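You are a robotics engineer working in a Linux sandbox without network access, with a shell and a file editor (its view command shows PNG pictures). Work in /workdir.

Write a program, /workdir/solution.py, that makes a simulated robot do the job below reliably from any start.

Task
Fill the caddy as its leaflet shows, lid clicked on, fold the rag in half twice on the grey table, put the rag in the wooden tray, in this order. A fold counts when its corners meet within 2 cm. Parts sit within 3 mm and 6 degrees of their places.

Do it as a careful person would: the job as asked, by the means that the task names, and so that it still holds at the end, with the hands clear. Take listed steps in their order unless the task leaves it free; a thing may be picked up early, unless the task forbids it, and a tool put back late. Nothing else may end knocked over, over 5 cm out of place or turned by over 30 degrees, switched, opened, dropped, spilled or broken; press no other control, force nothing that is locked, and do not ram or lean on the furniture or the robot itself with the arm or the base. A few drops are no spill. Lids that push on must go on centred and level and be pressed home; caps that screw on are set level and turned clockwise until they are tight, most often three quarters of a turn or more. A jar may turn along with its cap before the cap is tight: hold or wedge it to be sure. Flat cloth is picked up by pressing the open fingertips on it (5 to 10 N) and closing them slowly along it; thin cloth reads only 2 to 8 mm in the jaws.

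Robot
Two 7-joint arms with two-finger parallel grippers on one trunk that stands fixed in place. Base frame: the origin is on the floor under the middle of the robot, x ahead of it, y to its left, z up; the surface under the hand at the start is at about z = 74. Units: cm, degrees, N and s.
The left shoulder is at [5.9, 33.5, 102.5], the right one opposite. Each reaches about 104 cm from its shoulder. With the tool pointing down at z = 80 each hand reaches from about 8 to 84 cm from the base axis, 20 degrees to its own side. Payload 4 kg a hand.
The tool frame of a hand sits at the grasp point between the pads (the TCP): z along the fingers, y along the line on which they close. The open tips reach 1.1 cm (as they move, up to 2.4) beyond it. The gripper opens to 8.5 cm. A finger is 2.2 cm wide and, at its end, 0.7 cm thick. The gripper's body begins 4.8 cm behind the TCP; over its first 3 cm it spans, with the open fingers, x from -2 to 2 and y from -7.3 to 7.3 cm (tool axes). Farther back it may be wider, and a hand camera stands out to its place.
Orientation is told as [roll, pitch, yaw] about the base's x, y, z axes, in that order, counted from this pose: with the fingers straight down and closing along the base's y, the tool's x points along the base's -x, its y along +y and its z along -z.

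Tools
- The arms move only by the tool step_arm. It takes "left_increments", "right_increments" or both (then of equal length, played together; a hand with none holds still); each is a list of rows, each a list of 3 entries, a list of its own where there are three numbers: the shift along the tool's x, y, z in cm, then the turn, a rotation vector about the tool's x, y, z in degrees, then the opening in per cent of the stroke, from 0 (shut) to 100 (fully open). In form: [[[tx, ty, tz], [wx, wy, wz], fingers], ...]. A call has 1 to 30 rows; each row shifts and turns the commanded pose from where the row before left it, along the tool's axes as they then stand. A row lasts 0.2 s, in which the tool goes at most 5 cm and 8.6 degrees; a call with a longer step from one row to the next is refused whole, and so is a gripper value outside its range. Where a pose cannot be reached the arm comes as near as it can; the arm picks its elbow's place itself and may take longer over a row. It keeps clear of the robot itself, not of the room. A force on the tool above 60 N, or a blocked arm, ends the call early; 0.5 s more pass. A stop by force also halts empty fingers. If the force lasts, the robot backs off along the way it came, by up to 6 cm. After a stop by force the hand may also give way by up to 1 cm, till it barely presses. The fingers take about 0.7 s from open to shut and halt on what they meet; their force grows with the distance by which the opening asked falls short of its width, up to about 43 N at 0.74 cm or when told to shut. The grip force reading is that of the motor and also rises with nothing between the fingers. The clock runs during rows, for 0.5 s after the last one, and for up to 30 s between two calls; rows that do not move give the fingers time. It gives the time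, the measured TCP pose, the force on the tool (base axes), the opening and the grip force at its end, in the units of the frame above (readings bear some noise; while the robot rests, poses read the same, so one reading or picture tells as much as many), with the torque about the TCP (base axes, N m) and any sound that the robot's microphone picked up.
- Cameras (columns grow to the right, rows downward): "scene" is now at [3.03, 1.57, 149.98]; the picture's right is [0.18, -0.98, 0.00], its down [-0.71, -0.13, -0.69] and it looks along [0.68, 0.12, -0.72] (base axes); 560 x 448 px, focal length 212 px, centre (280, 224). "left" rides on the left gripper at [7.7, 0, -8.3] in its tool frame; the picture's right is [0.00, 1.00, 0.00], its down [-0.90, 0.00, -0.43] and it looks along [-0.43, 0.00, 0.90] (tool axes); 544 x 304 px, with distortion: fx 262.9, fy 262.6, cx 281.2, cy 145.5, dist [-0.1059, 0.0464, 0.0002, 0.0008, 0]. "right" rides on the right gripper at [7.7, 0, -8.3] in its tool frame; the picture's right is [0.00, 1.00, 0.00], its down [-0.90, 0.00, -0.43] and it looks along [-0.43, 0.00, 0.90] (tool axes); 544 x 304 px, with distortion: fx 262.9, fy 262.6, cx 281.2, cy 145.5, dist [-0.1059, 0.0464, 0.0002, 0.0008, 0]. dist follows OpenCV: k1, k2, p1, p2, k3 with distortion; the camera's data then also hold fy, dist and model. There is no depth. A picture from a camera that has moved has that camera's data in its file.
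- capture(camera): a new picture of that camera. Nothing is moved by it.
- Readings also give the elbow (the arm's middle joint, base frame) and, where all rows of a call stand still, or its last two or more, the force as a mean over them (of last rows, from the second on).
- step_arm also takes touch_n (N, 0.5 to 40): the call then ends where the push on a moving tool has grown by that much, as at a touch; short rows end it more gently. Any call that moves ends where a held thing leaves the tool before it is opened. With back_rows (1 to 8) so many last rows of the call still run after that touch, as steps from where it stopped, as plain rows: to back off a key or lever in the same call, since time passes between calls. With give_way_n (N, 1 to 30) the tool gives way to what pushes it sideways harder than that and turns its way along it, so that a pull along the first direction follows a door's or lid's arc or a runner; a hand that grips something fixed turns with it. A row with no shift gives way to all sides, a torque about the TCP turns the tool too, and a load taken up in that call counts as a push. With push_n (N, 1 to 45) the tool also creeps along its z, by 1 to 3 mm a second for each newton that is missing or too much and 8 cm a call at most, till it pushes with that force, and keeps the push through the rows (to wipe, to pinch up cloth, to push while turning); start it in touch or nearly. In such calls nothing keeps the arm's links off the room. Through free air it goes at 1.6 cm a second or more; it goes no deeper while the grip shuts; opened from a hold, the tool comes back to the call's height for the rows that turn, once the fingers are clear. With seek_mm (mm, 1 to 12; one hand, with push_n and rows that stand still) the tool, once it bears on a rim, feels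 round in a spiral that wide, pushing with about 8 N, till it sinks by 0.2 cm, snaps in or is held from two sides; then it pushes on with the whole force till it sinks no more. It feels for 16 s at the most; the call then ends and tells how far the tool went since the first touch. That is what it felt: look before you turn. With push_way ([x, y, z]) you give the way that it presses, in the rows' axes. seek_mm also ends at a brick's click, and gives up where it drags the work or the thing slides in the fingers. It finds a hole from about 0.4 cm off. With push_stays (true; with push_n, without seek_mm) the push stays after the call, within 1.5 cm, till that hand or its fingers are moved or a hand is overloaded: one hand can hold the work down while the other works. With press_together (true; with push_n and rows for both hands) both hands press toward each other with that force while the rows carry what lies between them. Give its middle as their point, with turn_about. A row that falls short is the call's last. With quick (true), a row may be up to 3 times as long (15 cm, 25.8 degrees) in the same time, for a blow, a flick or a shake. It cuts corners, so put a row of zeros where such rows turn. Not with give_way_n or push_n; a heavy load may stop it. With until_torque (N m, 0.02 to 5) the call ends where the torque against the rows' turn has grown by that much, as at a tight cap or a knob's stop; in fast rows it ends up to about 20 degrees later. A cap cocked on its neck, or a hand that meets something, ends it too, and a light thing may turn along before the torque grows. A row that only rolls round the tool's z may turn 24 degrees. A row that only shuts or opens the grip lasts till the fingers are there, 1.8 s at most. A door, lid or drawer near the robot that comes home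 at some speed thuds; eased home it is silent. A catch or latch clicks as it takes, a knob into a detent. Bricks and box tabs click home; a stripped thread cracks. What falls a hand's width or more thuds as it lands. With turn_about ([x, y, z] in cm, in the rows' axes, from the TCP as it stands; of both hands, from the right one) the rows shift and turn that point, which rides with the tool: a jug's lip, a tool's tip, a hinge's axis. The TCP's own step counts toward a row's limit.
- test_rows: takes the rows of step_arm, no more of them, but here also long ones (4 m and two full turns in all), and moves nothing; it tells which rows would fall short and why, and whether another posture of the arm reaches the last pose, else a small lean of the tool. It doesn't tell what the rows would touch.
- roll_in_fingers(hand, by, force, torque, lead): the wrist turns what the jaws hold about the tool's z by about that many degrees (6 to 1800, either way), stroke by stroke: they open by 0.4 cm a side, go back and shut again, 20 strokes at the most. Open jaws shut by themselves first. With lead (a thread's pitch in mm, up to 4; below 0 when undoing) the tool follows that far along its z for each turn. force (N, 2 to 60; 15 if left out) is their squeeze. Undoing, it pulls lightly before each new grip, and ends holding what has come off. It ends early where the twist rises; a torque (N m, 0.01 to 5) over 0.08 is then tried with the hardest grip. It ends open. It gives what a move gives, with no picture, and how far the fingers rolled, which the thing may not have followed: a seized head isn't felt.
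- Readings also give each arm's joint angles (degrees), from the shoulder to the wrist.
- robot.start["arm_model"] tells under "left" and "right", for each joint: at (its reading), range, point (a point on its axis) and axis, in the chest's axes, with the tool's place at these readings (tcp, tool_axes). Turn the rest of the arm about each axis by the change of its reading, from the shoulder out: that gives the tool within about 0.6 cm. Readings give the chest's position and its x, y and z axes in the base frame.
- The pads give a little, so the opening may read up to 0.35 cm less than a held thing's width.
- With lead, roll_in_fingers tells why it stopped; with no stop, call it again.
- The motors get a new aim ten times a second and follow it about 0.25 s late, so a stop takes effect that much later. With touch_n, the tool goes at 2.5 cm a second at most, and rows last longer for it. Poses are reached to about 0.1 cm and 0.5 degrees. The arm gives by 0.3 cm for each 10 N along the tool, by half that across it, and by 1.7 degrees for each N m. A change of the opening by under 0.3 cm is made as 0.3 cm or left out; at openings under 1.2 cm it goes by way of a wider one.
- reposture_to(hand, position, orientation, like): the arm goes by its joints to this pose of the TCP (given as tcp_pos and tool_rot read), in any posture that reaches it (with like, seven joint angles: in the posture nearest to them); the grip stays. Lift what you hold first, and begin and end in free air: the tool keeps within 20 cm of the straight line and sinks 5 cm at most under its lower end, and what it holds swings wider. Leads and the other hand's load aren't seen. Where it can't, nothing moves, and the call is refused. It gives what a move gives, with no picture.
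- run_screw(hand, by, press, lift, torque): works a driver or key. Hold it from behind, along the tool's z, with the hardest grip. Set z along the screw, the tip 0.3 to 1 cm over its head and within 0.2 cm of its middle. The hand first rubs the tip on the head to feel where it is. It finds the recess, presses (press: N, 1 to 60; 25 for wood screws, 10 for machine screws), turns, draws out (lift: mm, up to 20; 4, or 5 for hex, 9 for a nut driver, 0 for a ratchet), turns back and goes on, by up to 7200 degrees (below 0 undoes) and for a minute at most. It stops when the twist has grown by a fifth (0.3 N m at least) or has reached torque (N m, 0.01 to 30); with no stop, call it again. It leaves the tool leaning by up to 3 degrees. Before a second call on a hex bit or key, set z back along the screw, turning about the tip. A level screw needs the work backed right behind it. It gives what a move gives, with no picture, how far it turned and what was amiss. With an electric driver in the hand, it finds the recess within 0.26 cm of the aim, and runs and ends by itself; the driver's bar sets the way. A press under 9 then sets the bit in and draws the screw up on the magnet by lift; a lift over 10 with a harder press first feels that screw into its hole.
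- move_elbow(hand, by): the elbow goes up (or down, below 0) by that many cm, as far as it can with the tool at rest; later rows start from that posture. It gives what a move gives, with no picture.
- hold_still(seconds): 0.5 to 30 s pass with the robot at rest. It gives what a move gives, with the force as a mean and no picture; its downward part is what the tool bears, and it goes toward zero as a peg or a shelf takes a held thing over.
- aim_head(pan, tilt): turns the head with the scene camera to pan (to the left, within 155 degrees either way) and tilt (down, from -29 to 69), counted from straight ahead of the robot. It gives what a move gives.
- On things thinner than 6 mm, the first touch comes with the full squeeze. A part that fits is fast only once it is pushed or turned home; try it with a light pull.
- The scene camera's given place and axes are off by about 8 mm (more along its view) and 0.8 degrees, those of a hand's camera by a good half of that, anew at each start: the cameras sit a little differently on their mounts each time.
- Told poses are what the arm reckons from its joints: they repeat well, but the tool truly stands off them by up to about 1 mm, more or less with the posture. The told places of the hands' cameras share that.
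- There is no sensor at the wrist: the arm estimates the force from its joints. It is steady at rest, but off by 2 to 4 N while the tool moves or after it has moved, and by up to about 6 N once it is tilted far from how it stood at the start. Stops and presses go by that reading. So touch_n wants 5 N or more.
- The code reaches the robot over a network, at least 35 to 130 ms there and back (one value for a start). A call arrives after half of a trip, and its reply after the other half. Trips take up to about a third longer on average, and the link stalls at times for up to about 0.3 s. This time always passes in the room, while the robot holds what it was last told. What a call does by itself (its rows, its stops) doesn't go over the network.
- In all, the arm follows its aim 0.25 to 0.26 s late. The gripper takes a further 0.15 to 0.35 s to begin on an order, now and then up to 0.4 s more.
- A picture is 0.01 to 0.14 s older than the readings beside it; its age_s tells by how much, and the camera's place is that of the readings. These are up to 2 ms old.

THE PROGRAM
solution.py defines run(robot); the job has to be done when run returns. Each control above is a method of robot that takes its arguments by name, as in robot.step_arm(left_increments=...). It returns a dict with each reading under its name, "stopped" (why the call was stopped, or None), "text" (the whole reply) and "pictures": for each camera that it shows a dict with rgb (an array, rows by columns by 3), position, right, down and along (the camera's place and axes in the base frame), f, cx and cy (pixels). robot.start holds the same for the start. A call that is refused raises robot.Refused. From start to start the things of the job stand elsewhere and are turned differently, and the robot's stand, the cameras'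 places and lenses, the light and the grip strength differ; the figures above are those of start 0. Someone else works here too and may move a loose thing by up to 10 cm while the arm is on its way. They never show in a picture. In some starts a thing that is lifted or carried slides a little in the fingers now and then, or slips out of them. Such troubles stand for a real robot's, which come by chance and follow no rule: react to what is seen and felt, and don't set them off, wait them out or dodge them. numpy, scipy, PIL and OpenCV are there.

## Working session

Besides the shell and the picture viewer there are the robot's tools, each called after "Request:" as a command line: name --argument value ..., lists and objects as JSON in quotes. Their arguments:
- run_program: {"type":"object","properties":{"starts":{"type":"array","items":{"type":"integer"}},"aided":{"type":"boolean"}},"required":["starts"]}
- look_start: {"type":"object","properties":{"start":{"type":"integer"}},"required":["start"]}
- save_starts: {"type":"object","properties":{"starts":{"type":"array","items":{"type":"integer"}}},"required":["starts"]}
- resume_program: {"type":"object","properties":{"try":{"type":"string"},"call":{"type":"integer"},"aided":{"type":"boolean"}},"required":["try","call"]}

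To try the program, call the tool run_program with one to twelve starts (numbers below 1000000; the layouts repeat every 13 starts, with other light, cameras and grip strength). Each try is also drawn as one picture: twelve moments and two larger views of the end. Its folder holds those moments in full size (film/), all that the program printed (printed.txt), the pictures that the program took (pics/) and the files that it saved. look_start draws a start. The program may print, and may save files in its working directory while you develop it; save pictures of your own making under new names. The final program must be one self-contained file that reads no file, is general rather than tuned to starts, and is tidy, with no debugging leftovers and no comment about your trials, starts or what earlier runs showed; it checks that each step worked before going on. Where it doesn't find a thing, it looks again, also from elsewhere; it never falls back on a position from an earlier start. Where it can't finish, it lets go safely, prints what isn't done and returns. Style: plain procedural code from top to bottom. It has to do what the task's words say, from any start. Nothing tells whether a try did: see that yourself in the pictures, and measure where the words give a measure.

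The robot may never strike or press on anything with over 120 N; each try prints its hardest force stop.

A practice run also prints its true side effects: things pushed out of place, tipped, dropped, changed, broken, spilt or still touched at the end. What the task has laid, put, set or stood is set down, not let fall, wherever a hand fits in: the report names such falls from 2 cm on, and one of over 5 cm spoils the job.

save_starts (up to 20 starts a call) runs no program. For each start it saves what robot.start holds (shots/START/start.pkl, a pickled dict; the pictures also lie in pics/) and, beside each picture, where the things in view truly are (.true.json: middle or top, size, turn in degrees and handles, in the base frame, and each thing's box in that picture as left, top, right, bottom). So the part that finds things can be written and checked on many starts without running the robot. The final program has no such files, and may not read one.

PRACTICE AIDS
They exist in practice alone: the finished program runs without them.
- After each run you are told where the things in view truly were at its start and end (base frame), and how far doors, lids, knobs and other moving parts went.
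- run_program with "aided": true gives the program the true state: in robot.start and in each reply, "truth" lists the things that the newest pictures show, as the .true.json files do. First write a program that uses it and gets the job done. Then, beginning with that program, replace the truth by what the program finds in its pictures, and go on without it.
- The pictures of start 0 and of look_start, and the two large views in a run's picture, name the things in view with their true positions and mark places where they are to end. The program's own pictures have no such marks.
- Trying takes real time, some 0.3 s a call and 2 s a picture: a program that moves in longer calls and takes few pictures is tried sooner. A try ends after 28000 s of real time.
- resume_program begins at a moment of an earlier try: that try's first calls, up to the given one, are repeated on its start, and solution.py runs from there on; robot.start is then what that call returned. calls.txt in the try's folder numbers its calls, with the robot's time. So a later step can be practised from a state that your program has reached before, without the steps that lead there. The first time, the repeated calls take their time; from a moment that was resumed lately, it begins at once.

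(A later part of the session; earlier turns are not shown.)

View /workdir/runs/021_start6/film.png

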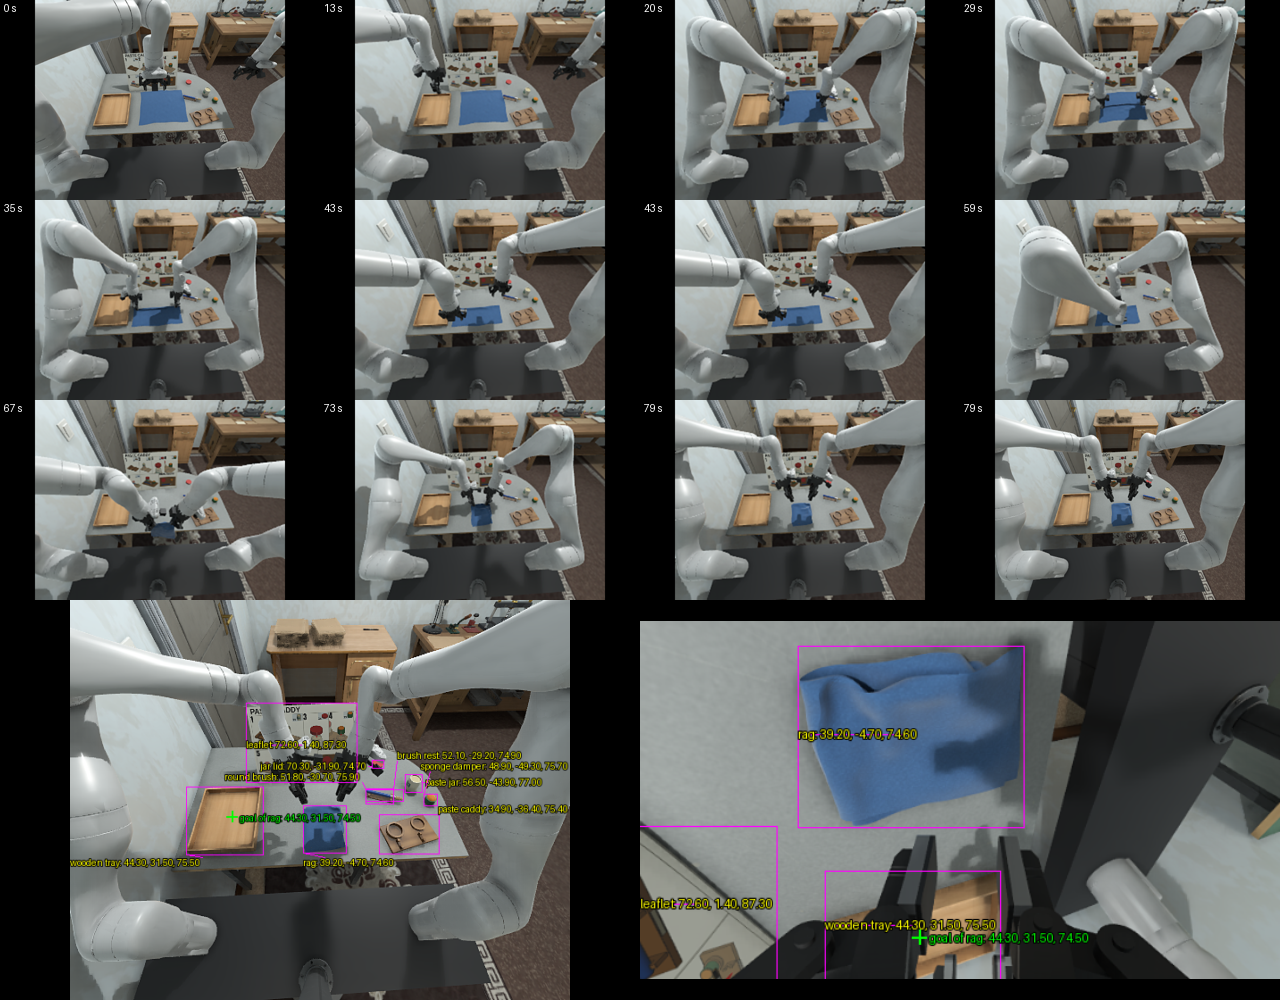

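```bash
cd /workdir && ls && cat lib2.py cloth.py
```

```text
cl2.py
cl3.py
cl4.py
cl5.py
cloth.py
grid.py
kin.py
lg.sh
lib0.py
lib1.py
lib2.py
main.py
mock.py
mont.py
pics
rel.py
runs
shots
solution.py
start0
t1.py
t2.py
t3.py
v
vis0.py
import numpy as np, cv2, pickle, time, builtins
from scipy.spatial.transform import Rotation as Rot
np.set_printoptions(precision=1,suppress=True,linewidth=200)
R0=np.diag([-1.,1,-1]); UP=np.array([0,0,1.])
S={}; CMD={}
def print(*a):
    with open('log.txt','a') as f: builtins.print(*a,file=f)
def rot(r=0,p=0,y=0): return Rot.from_euler('xyz',[r,p,y],degrees=True).as_matrix()@R0
def down(y): return rot(0,0,y)
def about(ax,deg): return Rot.from_rotvec(np.array(ax)*np.radians(deg)).as_matrix()
def pose(h): return np.array(S['r'][h+'_tcp_pos']),rot(*S['r'][h+'_tool_rot'])
def sync(h): CMD[h]=pose(h)
def begin(robot):
    S['r']=robot.start; S['robot']=robot
    for h in ('left','right'): sync(h)
def extra(): return [l[:110] for l in S['r']['text'].split('\n') if l and not l.startswith(('clock','left_','right_','chest','head pan','left joints','right joints','stops so'))]
def show(tag,hs=('left','right'),J=False):
    r=S['r']
    s=f"  {tag} t={r['clock']}"
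    for h in hs:
        s+=f" | {h[0]} {r[h+'_tcp_pos']} {r[h+'_tool_rot']} F{r[h+'_wrist_force']} w{r[h+'_width']} {r[h+'_finger_force']}"
        if J: s+=f" J{np.round(r[h+'_joint angles']).astype(int).tolist()} e{np.round(r[h+'_elbow']).astype(int).tolist()}"
    print(s.replace(', ',' '),extra() or '')
def path(P,step=4.5,turn=8,**kw):
    robot=S['robot']
    cur={h:CMD[h] for h in P}; rows={h:[] for h in P}
    for k in range(len(next(iter(P.values())))):
        n=1
        for h in P:
            n=max(n,int(np.ceil(np.linalg.norm(np.array(P[h][k][0])-cur[h][0])/step)),int(np.ceil(np.degrees(Rot.from_matrix(cur[h][1].T@P[h][k][1]).magnitude())/turn)))
        for h in P:
            p1,Rb,g=P[h][k];p1=np.array(p1,float);p0,R=cur[h]
            rv=Rot.from_matrix(R.T@Rb).as_rotvec()
            for i in range(n):
                rows[h].append([(R.T@(p1-p0)/n).tolist(),np.degrees(rv/n).tolist(),float(g)])
                R=R@Rot.from_rotvec(rv/n).as_matrix()
            cur[h]=(p1,Rb)
    n=len(next(iter(rows.values())))
    for i in range(0,n,30):
        S['r']=robot.step_arm(**{h+'_increments':rows[h][i:i+30] for h in P},**kw)
        if S['r']['stopped'] or 'out of reach' in S['r']['text']:
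            if 'touch_n' not in kw: print('!!',S['r']['stopped'],extra());show('!!',J=True)
            break
    for h in P:
        CMD[h]=cur[h]
        if S['r']['stopped'] or 'push_n' in kw or np.linalg.norm(pose(h)[0]-cur[h][0])>.35: sync(h)
    return S['r']
def still(G,**kw):
    S['r']=S['robot'].step_arm(**{h+'_increments':[[[0,0,0],[0,0,0],float(g)] for g in G[h]] for h in G},**kw)
    if 'push_n' in kw or S['r']['stopped']:
        for h in G:
            p,R=pose(h); CMD[h]=(p-UP*0.03*max(0,S['r'][h+'_wrist_force'][2]),CMD[h][1])
    return S['r']
def azi(h,p):
    s=1 if h=='left' else -1
    return -s*np.degrees(np.arctan2(p[1]-33.5*s,p[0]-6))
def home(h,p,yaw):
    s=1 if h=='left' else -1
    q1=azi(h,p);q7=s*(180-yaw)-q1
    S['r']=S['robot'].reposture_to(hand=h,position=list(map(float,p)),orientation=[0,0,float((yaw+180)%360-180)],like=[q1,15,0,100,0,65,float(np.clip(q7,-170,170))])
    CMD[h]=(np.array(p,float),down(yaw))
def yawof(h):
    s=1 if h=='left' else -1
    est=180-s*(S['r'][h+'_joint angles'][6]+azi(h,CMD[h][0]))
    y=np.degrees(np.arctan2(-CMD[h][1][0,1],CMD[h][1][1,1]))
    return est+(y-est+180)%360-180
def go(T,**kw):
    y0={h:yawof(h) for h in T};n=max(1,*[int(np.ceil(abs(T[h][1]-y0[h])/90)) for h in T])
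    return path({h:[(CMD[h][0]+(np.array(T[h][0])-CMD[h][0])*(i+1)/n,down(y0[h]+(T[h][1]-y0[h])*(i+1)/n),T[h][2]) for i in range(n)] for h in T},**kw)
def snap(c,name=None):
    r=S['robot'].capture(camera=c)
    p=r['pictures'][c]
    S['T']={t['name']:t for t in r.get('truth',[])}
    if name: pickle.dump((p,{k:v for k,v in r.items() if k!='pictures'}),open(f'snap_{name}.pkl','wb'))
    return p
def gaps(c): return [round(float(np.linalg.norm(c[i]-c[j])),1) for i,j in ((0,3),(1,2),(0,1),(3,2),(0,2),(1,3))]
def rag(c='left',tag=''):
    snap(c)
    t=S['T'].get('rag')
    if t is None: snap('scene'); t=S['T']['rag']
    c=np.array(t['own_corners'])
    print('  rag',tag,str(t['own_corners']).replace(', ',' '),'top',t['top_z'],t['lies_open'],gaps(c))
    S['open']=t['lies_open'];S['top']=t['top_z']
    return c
def ext(w): return float(np.interp(w,[0,1.73,3.44,5.12,6.84,8.52],[2.42,2.44,2.33,2.08,1.68,1.09]))
def pct(w): return float(np.clip(w/8.52*100,0,100))
def W(h): return S['r'][h+'_width']
def pinch(hs,w,n=7,rows=12):
    g=pct(w)
    still({h:[g]*4 for h in hs},push_n=n);show('push',hs)
    still({h:list(np.linspace(g,0,rows))+[0,0] for h in hs},push_n=n);show('shut',hs)
def frame(v):
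    v=np.array([v[0],v[1],0]);v/=np.linalg.norm(v);return v,np.array([-v[1],v[0],0]),np.degrees(np.arctan2(v[1],v[0]))
def tcp(tip,R,w=0):
    z=R[:,2];s=np.linalg.norm(z[:2])
    return tip-z*ext(w)+UP*1.1*s
def which(robot):
    T={t['name']:t for t in robot.start['truth']}
    c=np.array(T['rag']['own_corners'])
    L=[440,403,405,409,348,311,304,368,-1,397,325,291,407];k=int(round(c[0,0]*10))
    return (L.index(k) if k in L else 8),c,T
def pinch(hs,w,n=7,rows=12,unload=False):
    g=pct(w)
    still({h:[g]*8 for h in hs},push_n=n);show('push',hs)
    still({h:list(np.linspace(g,0,rows))+[0,0] for h in hs},push_n=n);show('shut',hs)
    if unload:
        path({h:[(CMD[h][0]+UP*z,CMD[h][1],0) for z in (.1,.2,.3,.4,.5,.5,.5,.5)] for h in hs});show('unload',hs)
def arc(G,R,f,pts,g=0,**kw):
    ax=np.cross(UP,f)
    P={h:[] for h in G}
    for h in G:
        for s,z,t in pts:
            Rt=about(ax,t)@R[h];P[h].append((G[h]+s*f+z*UP-2.42*Rt[:,2],Rt,g))
    path(P,**kw)
def release(hs,g=28):
    still({h:[g]*3 for h in hs})
    path({h:[(CMD[h][0]-CMD[h][1][:,2]*5,CMD[h][1],g)] for h in hs},step=1)
    path({h:[(CMD[h][0]+UP*14,CMD[h][1],g)] for h in hs})
def rel(c,f):
    B=np.array([f,np.cross(UP,f),UP]);m=c.mean(0)
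    return ' '.join('(%+.1f %+.1f %+.1f)'%tuple(B@(x-m)) for x in c)
def fold(G,R,f,L,up,dn,w,n=7,tag='',**kw):
    g=pct(w)
    path({h:[(tcp(G[h],R[h],w)+12*UP,R[h],g),(tcp(G[h],R[h],w)+1*UP,R[h],g)] for h in G});show('above',J=True)
    pinch(list(G),w,n,**kw);o=f'{tag} w={[W(h) for h in G]}'
    arc(G,R,f,up,step=2);show('lift',J=True)
    c=rag('left','hang'+tag);o+=f'{[W(h) for h in G]} hang {rel(c,f)} z{c[:,2].mean()-74-up[-1][1]:.1f}'
    arc(G,R,f,dn,step=1.5);show('laid',J=True)
    c=rag('left','laid'+tag);o+=f'\n=      laid {rel(c,f)} {max(gaps(c))}'
    release(list(G))
    c=rag('left','end'+tag);snap('right');o+=f'\n=      end  {rel(c,f)} MAX {max(gaps(c))} top {S["top"]} {S["open"]}'
    S['o']=o
    return c
def optionI(c,w=5,io=1,ic=2.5,t=6,n=7,bias=0,**kw):
    ex,ey,a=frame(c[3]-c[0]+c[2]-c[1]);c[:,2]=74
    home('left',[45,20,100],a+270);home('right',[45,-22,100],a+90)
    G={'left':(c[0]+c[3])/2-3*ey-.4*ex,'right':(c[1]+c[2])/2+3*ey-.2*ex}
    c=fold(G,{'left':down(a-90),'right':down(a+90)},ex,15,[(-4,9,0),(-16,16,0)],[(-10,11,0),(-3,5,20),(1,1.2,30)],4.5,tag='1')
    print('= fold1',c[0]-c[3],c[1]-c[2],S['top'])
    e=c[0]+c[3]-c[1]-c[2];ex,ey,a=frame([e[1],-e[0]]);m=c.mean(0)+bias*ey;m[2]=74
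    R={'left':about(ey,t)@down(a+180),'right':about(ey,-t)@down(a)}
    G={'right':m+io*ex,'left':m+(14.6-ic)*ex}
    go({'right':(G['right']-14*ey-3*ex+22*UP,a+360,50),'left':(G['left']+10*ey+22*UP,a+180,50)})
    return fold(G,R,-ey,18,[(-4,9,0),(-18,20,0)],[(-6,15,0),(4,7,10),(11,1.2,20)],w,n,tag='2',**kw)
def optionII(c,w=5,io=3,ic=3,n=7,bias=0,**kw):
    ex,ey,a=frame(c[3]-c[0]+c[2]-c[1]);c[:,2]=74
    home('left',[45,20,100],a+180);home('right',[40,-22,100],a+180)
    G={'left':(c[2]+c[3])/2-4.5*ex,'right':(c[1]+c[0])/2+5*ex}
    R={'left':about(ey,-10)@down(a+180),'right':down(a+180)}
    go({'right':(G['right']+20*UP,a+180,50),'left':(G['left']+20*UP,a+180,50)})
    c=fold(G,R,-ey,18,[(-4,9,0),(-14,19,0)],[(-6,14,0),(2,7,10),(9,1.2,20)],4.5,tag='1')
    print('= fold1',c[0]-c[1],c[3]-c[2],S['top'])
    ex,ey,a=frame(c[3]-c[0]+c[2]-c[1]);m=c.mean(0)+bias*ex;m[2]=74
    G={'left':m-io*ey,'right':m-(17.6-ic)*ey}
    go({'right':(G['right']-8*ey+22*UP,a+90,50),'left':(G['left']+8*ey+22*UP,a+270,50)})
    return fold(G,{'left':down(a-90),'right':down(a+90)},ex,15,[(-4,9,0),(-21,17,0)],[(-21,11,0),(-12,9,0),(-3,5,20),(2,1.2,30)],w,n,tag='2',**kw)
def carry(G,R,C0,pts,g=0,**kw):
    # pts: (x, y, z, turn about the vertical, lay tilt); C0 is the middle between the finger tips
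    P={h:[] for h in G}
    for x,y,z,yaw,t in pts:
        Z=about(UP,yaw);T=about(S['axis'],t)
        for h in G:
            Rt=Z@T@R[h];P[h].append((np.array([x,y,74+z])+Z@(G[h]-C0)-2.42*Rt[:,2],Rt,g))
    return path(P,**kw)
def second(c,edge,w=6,io=1,ic=2.3,t=6,n=7,bias=.25,yc=3,turn=90,tilt=30,low=11,**kw):
    e=c[0]+c[3]-c[1]-c[2];ex,ey,a=frame([e[1],-e[0]]);m=c.mean(0)+bias*ey;m[2]=74
    R={'left':about(ey,t)@down(a+180),'right':about(ey,-t)@down(a)}
    G={'right':m+io*ex,'left':m+(14.6-ic)*ex};g=pct(w)
    go({'right':(G['right']-14*ey-3*ex+22*UP,a+360,g),'left':(G['left']+10*ey+22*UP,a+180,g)})
    path({h:[(tcp(G[h],R[h],w)+12*UP,R[h],g),(tcp(G[h],R[h],w)+1*UP,R[h],g)] for h in G});show('above',J=True)
    pinch(list(G),w,n,**kw)
    c1=rag('left');sg=-np.sign((c-c.mean(0))@ey)
    print('= pinch w',[(W(h),S['r'][h+'_finger_force']) for h in G],'in',sg*((c1-c)@ey),'left',-sg*((c1-m)@ey),'top',S['top'])
    C=(G['left']+G['right'])/2;S['axis']=ex
    carry(G,R,C,[(C[0],C[1],4,0,0)],step=.7)
    carry(G,R,C,[(C[0],C[1],19,0,0)],step=2)
    c=rag('left','hang');print('= hang w',[(W(h),S['r'][h+'_finger_force']) for h in G],rel(c,-ey),'z %.1f'%(c[:,2].mean()-93),'top',S['top'])
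    T=turn-a
    carry(G,R,C,[(edge-3,yc,19,T,0)],step=2,turn=5);show('turned',J=True)
    carry(G,R,C,[(edge-3,yc,low,T,0),(edge+6,yc,low-2,T,0),(edge+15,yc,5,T,tilt*.7),(edge+21,yc,1.2,T,tilt)],step=1.5);show('laid',J=True)
    f=about(UP,T)@-ey
    c=rag('left','laid');print('= laid',rel(c,f),max(gaps(c)))
    release(list(G))
    c=rag('left','end');snap('right');print('= end ',rel(c,f),'MAX',max(gaps(c)),'top',S['top'],S['open'])
    return c
def first(c,edge):
    ex,ey,a=frame(c[3]-c[0]+c[2]-c[1]);c[:,2]=74
    home('left',[45,20,100],a+270);home('right',[45,-22,100],a+90)
    R={'left':down(a-90),'right':down(a+90)}
    G={'left':(c[0]+c[3])/2-3*ey+.2*ex,'right':(c[1]+c[2])/2+3*ey+.2*ex}
    c=fold(G,R,ex,15,[(-4,9,0),(-20,16,0)],[(-20,11,0),(-12,9,0),(-3,5,20),(2,1.2,30)],5.6,tag='1')
    print('= fold1',c[0]-c[3],c[1]-c[2],S['top'])
    return c
```

```bash
cd /workdir && cat cl2.py cl3.py cl5.py main.py mock.py lg.sh kin.py
```

```text
def grab(G,R,w,n=7,tag=''):
    g=pct(w)
    path({h:[(tcp(G[h],R[h],w)+12*UP,R[h],g),(tcp(G[h],R[h],w)+1*UP,R[h],g)] for h in G});show('above',list(G),J=True)
    pinch(list(G),w,n)
    return [W(h) for h in G]
def f1A(c,edge):
    ex,ey,a=frame(c[3]-c[0]+c[2]-c[1]);c[:,2]=74
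    home('left',[45,20,100],a+270);home('right',[45,-22,100],a+90)
    R={'left':down(a-90),'right':down(a+90)}
    G={'left':(c[0]+c[3])/2-3*ey-.1*ex,'right':(c[1]+c[2])/2+3*ey-.1*ex}
    ws=grab(G,R,4.5)
    arc(G,R,ex,[(-4,9,0),(-20,16,0)],step=2)
    arc(G,R,ex,[(-20,11,0),(-12,9,0),(-3,5,15),(1,1.2,20)],step=1.5);show('laid',J=True)
    release(list(G));c=rag('left')
    print('= fold1A',ws,c[0]-c[3],c[1]-c[2],S['top'])
    return c
def f1B(c,edge,io=3.5,ic=2.5,t=18,w=4.5):
    ex,ey,a=frame(c[3]-c[0]+c[2]-c[1]);c[:,2]=74
    home('left',[45,20,100],a+180);home('right',[40,-22,100],a+180)
    G={'left':(c[2]+c[3])/2-ic*ex,'right':(c[1]+c[0])/2+io*ex}
    R={'left':about(ey,-t)@down(a+180),'right':about(ey,-6)@down(a+180)}
    path({h:[(tcp(G[h],R[h],w)+16*UP-4*ex,R[h],pct(w))] for h in G})
    ws=grab(G,R,w)
    G={h:G[h]-1*ex for h in G}
    arc(G,R,ey,[(-4,9,0),(-14,19,0)],step=2);show('lift',J=True)
    c=rag('left');print('= hang1',rel(c,ey),'z %.1f'%(c[:,2].mean()-93))
    arc(G,R,ey,[(-6,14,0),(2,7,10),(9,1.2,20)],step=1.5);show('laid',J=True)
    release(list(G));c=rag('left')
    print('= fold1B',ws,c[0]-c[1],c[3]-c[2],S['top'])
    return c
def comb(G,R,C,edge,T,L,yc,tilt=20,low=10):
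    carry(G,R,C,[(edge-3,yc,L+1,T,0)],step=2,turn=5);show('out',J=True)
    carry(G,R,C,[(edge-3,yc,low,T,0),(edge+6,yc,low-2,T,0),(edge+L-3,yc,4.5,T,tilt*.7),(edge+L+3,yc,1.2,T,tilt)],step=1.5);show('laid',J=True)
    f=np.array([1.,0,0])
    c=rag('left','laid');print('= laid',rel(c,f),max(gaps(c)))
    release(list(G))
    c=rag('left','end');print('= end ',rel(c,f),'MAX',max(gaps(c)),'top',S['top'],S['open'],'at',c.mean(0)-[edge,yc,74])
    return c
def f2A(c,edge,yc,w=5,io=1,ic=2.3):
    e=c[0]+c[3]-c[1]-c[2];ex,ey,a=frame([e[1],-e[0]]);m=c.mean(0);m[2]=74
    R={'left':about(ey,7)@down(a+180),'right':about(ey,-16)@down(a+180)}
    G={'right':m+io*ex,'left':m+(14.6-ic)*ex};g=pct(w)
    go({'right':(G['right']-14*ey-8*ex+22*UP,a+180,g),'left':(G['left']+10*ey+22*UP,a+180,g)})
    path({h:[(tcp(G[h],R[h],w)+18*UP+(10 if h=='left' else -14)*ey,R[h],g)] for h in G})
    ws=grab(G,R,w);C=(G['left']+G['right'])/2;S['axis']=ex
    carry(G,R,C,[(C[0],C[1],4,0,0)],step=.7);carry(G,R,C,[(C[0],C[1],19,0,0)],step=2)
    c=rag('left','hang');print('= hang',ws,[W(h) for h in G],rel(c,-ey),'z %.1f'%(c[:,2].mean()-93))
    return comb(G,R,C,edge,90-a,18,yc)
def f2B(c,edge,yc,w=5,io=2.5,ic=2.5):
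    ex,ey,a=frame(c[3]-c[0]+c[2]-c[1]);m=c.mean(0);m[2]=74
    G={'right':m+io*ey,'left':m+(17.6-ic)*ey};g=pct(w)
    R={'left':about(ex,-6)@down(a-90),'right':about(ex,6)@down(a+90)}
    go({'right':(G['right']-12*ey+22*UP,a+90,g),'left':(G['left']+10*ey+22*UP,a+270,g)})
    ws=grab(G,R,w);C=(G['left']+G['right'])/2;S['axis']=ey
    carry(G,R,C,[(C[0],C[1],4,0,0)],step=.7);carry(G,R,C,[(C[0],C[1],16,0,0)],step=2)
    c=rag('left','hang');print('= hang',ws,[W(h) for h in G],rel(c,ex),'z %.1f'%(c[:,2].mean()-90))
    return comb(G,R,C,edge,-a,15,yc)
def views(m):
    go({'right':([35,-30,105],90,50)})
    go({'left':(m+[0,0,22],180,100)});snap('left','top')
    go({'left':(m+[4,-6,10],180,100)});snap('left','near')
def f1A(c,edge,yc):
    ex,ey,a=frame(c[3]-c[0]+c[2]-c[1]);c[:,2]=74
    home('left',[45,20,100],a+270);home('right',[45,-22,100],a+90)
    R={'left':down(a-90),'right':down(a+90)}
    G={'left':(c[0]+c[3])/2-3*ey-.1*ex,'right':(c[1]+c[2])/2+3*ey-.1*ex}
    ws=grab(G,R,4.5);C=(G['left']+G['right'])/2;S['axis']=ey
    y=np.clip(C[1],yc+3 if yc<3 else yc-2,yc+3)
    carry(G,R,C,[(C[0]-4,C[1],9,0,0),(edge-2,y,16,-a,0)],step=3)
    carry(G,R,C,[(edge-2,y,11,-a,0),(edge+6,y,9,-a,0),(edge+13,y,5,-a,10),(edge+17,y,1.2,-a,15)],step=2);show('laid',J=True)
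    release(list(G));c=rag('left')
    print('= fold1A',ws,c[0]-c[3],c[1]-c[2],S['top'],'open side %.1f'%(c[:,0].mean()-edge))
    return c
def f2(c,edge,yc,w=5,io=1,ic=2.3,inner=None,gap=0,bias=0,tn=16,tf=7,n=7,tilt=20):
    e=c[0]+c[3]-c[1]-c[2];ex,ey,a=frame([e[1],-e[0]]);m=c.mean(0)+bias*ey;m[2]=74
    G={'right':m+io*ex,'left':m+(14.6-ic)*ex};g=pct(w)
    if inner is not None:
        F=(c[2]+c[3])/2-.8*ex+bias*ey;F[2]=74;G['right']=F+(inner-1.1)*ex;tn,tf=0,14
    R={'left':about(ey,tf)@down(a+180),'right':about(ey,-tn)@down(a+180)}
    go({'right':(m-12*ey-3*ex+20*UP,a+180,g),'left':(G['left']+14*ey+20*UP,a+180,g)})
    path({h:[(tcp(G[h],R[h],w)+12*UP+(10 if h=='left' else 0)*ey,R[h],g)] for h in G});snap('right','above')
    path({h:[(tcp(G[h],R[h],w)+12*UP,R[h],g),(tcp(G[h],R[h],w)+1*UP,R[h],g)] for h in G});show('above',J=True)
    gp=pct(gap)
    still({h:[g]*8 for h in G},push_n=n);show('push')
    still({h:list(np.linspace(g,gp,12))+[gp,gp] for h in G},push_n=n);show('shut');ws=[W(h) for h in G]
    c1=rag('right');sg=-np.sign((c-c.mean(0))@ey)
    C=(G['left']+G['right'])/2;S['axis']=ex
    carry(G,R,C,[(C[0],C[1],4,0,0)],g=gp,step=.7);snap('right');carry(G,R,C,[(C[0]-3,C[1],19,0,0)],g=gp,step=2)
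    c2=rag('right','hang');print('= in',sg*((c1-c)@ey),ws,[W(h) for h in G],'\n= hang',rel(c2,-ey),'z %.1f'%(c2[:,2].mean()-93))
    T=90-a;L=18;yc=min(yc,3)
    carry(G,R,C,[(edge-3,yc,L+1,T,0)],g=gp,step=2,turn=5);show('out',J=True)
    carry(G,R,C,[(edge-3,yc,10,T,0),(edge+6,yc,8,T,0),(edge+L-3,yc,4.5,T,tilt*.7),(edge+L+1.5,yc,1.2,T,tilt)],g=gp,step=1.5);show('laid',J=True)
    f=np.array([1.,0,0])
    release(list(G))
    c=rag('left','end');print('= end ',rel(c,f),'MAX',max(gaps(c)),'top',S['top'],S['open'])
    return c
def release(hs,g=28):
    still({h:[g]*3 for h in hs})
    path({h:[(CMD[h][0]-CMD[h][1][:,2]*2+UP*2,CMD[h][1],g)] for h in hs},step=1)
    path({h:[(CMD[h][0]+UP*12-[6,0,0],CMD[h][1],g)] for h in hs})
def f2(c,edge,yc,s=-1,w=5.3,wc=None,ic=3.,bite=.4,bias=0,bc=0,tn=16,tf=12,n=7,tilt=20,pull=0):
    N,K=('right','left') if s>0 else ('left','right')
    e=c[0]+c[3]-c[1]-c[2];ex,ey,a=frame([e[1],-e[0]]);m=c.mean(0)+bc*ey;m[2]=74
    F=(c[2]+c[3])/2-.8*ex+bias*ey;F[2]=74
    G={N:F+(bite+1.06)*ex,K:m+(14.6-ic)*ex};ww={N:w,K:wc or w};g={h:pct(ww[h]) for h in G}
    R={K:about(ey,tf)@down(a+180),N:about(ey,-tn)@down(a+180)}
    go({N:(m-12*s*ey-3*ex+20*UP,a+180,g[N]),K:(G[K]+14*s*ey+20*UP,a+180,g[K])})
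    path({h:[(tcp(G[h],R[h],ww[h])+12*UP+(12*s if h==K else 0)*ey,R[h],g[h]),(tcp(G[h],R[h],ww[h])+12*UP,R[h],g[h]),(tcp(G[h],R[h],ww[h])+1*UP,R[h],g[h])] for h in G});show('above',J=True)
    still({h:[g[h]]*8 for h in G},push_n=n);show('push')
    still({h:list(np.linspace(g[h],0,int(w*2.3)))+[0,0] for h in G},push_n=n);show('shut');ws=[W(h) for h in G]
    c1=rag(N);o='= in %s'%(np.sign((c.mean(0)-c)@ey)*((c1-c)@ey))
    C=(G['left']+G['right'])/2;S['axis']=s*ex
    carry(G,R,C,[(C[0],C[1],4,0,0)],step=.7);snap(N);G[K]=G[K]+pull*ex;carry(G,R,C,[(C[0]-3,C[1],19,0,0)],step=2)
    c2=rag(N,'hang');print(o,ws,[W(h) for h in G],'hang',rel(c2,-ey))
    T=90*s-a;L=18;yc=min(yc,3 if edge<39 else 0)
    carry(G,R,C,[(edge-3,yc,L+1,T,0)],step=2,turn=5);show('out',J=True)
    carry(G,R,C,[(edge-3,yc,10,T,0),(edge+6,yc,8,T,0),(edge+L-3,yc,4.5,T,tilt*.7),(edge+L+1.5,yc,1.2,T,tilt)],step=1.5);show('laid',J=True)
    release(list(G))
    c=rag('left','end');d=c-c.mean(0);print('= end ',' '.join('(%+.1f %+.1f)'%(x[0],x[1]*s) for x in d),'MAX',max(gaps(c)),gaps(c),'top',S['top'],S['open'])
    return c
def run(robot):
    import os
    begin(robot);k=int(os.getcwd().split('start')[-1])
    s,c,T=which(robot)
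    edge=T['grey table']['top'][0]-29;yc=T['grey table']['top'][1]
    kw=[dict(),dict(w=8.2),dict(bite=1.5,bias=.4,tf=15,ic=2.8),dict(bite=1.5,bias=.4,tf=15,ic=2.8,w=8.2)][k%4]
    print('== start',k,kw)
    c=f1A(c,edge,yc);c=f2(c,edge,yc,**kw)
import sys,os,pickle,json,runpy,copy,numpy as np
from scipy.spatial.transform import Rotation as Rot
R0=np.diag([-1.,1,-1])
class Refused(Exception): pass
class M:
    Refused=Refused
    def __init__(s,k):
        s.start=pickle.load(open(f'/workdir/shots/{k%13}/start.pkl','rb'))
        s.truth=json.load(open(f'/workdir/shots/{k%13}/pics/000_scene.true.json'))['things'];s.start['truth']=s.truth
        s.r=copy.deepcopy(s.start);s.r['text']='';s.r['stopped']=None
    def step_arm(s,**kw):
        n=set()
        for h in ('left','right'):
            rows=kw.get(h+'_increments')
            if rows is None: continue
            json.dumps(rows);assert 1<=len(rows)<=30;n.add(len(rows))
            p=np.array(s.r[h+'_tcp_pos']);R=Rot.from_euler('xyz',s.r[h+'_tool_rot'],degrees=True).as_matrix()@R0
            for t,w,g in rows:
                q=3 if kw.get('quick') else 1
                assert np.linalg.norm(t)<=5*q and np.linalg.norm(w)<=8.6*q and 0<=g<=100,(t,w,g)
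                p=p+R@t;R=R@Rot.from_rotvec(w,degrees=True).as_matrix()
            s.r[h+'_tcp_pos']=p.round(2).tolist();s.r[h+'_tool_rot']=Rot.from_matrix(R@R0).as_euler('xyz',degrees=True).round(1).tolist();s.r[h+'_width']=round(max(.4,g*.0852),2)
        assert len(n)==1
        s.r['clock']=round(s.r['clock']+.5+.2*n.pop(),1)
        return copy.copy(s.r)
    def reposture_to(s,hand,position,orientation,like=None):
        json.dumps([position,orientation,like]);s.r[hand+'_tcp_pos']=position;s.r[hand+'_tool_rot']=orientation
        if like: s.r[hand+'_joint angles']=like
        return copy.copy(s.r)
    def capture(s,camera): return copy.copy(s.r)
    def __getattr__(s,n): return lambda **kw: copy.copy(s.r)
for k in sys.argv[1:]:
    d=f'/tmp/mock_start{k}';os.makedirs(d,exist_ok=True);os.chdir(d)
    if os.path.exists('log.txt'): os.remove('log.txt')
    m=M(int(k));runpy.run_path('/workdir/solution.py')['run'](m);print('mock ok',k,m.r['clock'])
#!/bin/bash
for d in $(ls -d runs/$1_start* | sort -t t -k3 -n); do grep -hE '^(=|!!)' $d/log.txt | cut -c1-${2:-170}; done
import numpy as np,pickle
from scipy.spatial.transform import Rotation as Rot
M=pickle.load(open('/workdir/shots/0/start.pkl','rb'))['arm_model']
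def fk(h,q):
    m=M[h];R=np.eye(3);t=np.zeros(3);pts=[]
    for i in range(7):
        p=np.array(m['point'][i]);pts.append(R@p+t)
        Ri=Rot.from_rotvec(np.array(m['axis'][i])*np.radians(q[i]-m['at'][i])).as_matrix()
        t=t+R@(p-Ri@p);R=R@Ri
    o=np.array([0,0,102.5])
    return R@np.array(m['tcp'])+t+o,R@np.array(m['tool_axes']).T,np.array(pts)+o
if __name__=='__main__':
    np.set_printoptions(precision=1,suppress=True)
    print(fk('left',[-23.3, 30.5, -26.8, 86.3, 15.0, 66.3, 174.1]))
    print(fk('left',[0]*7));print(fk('right',[0]*7))
```

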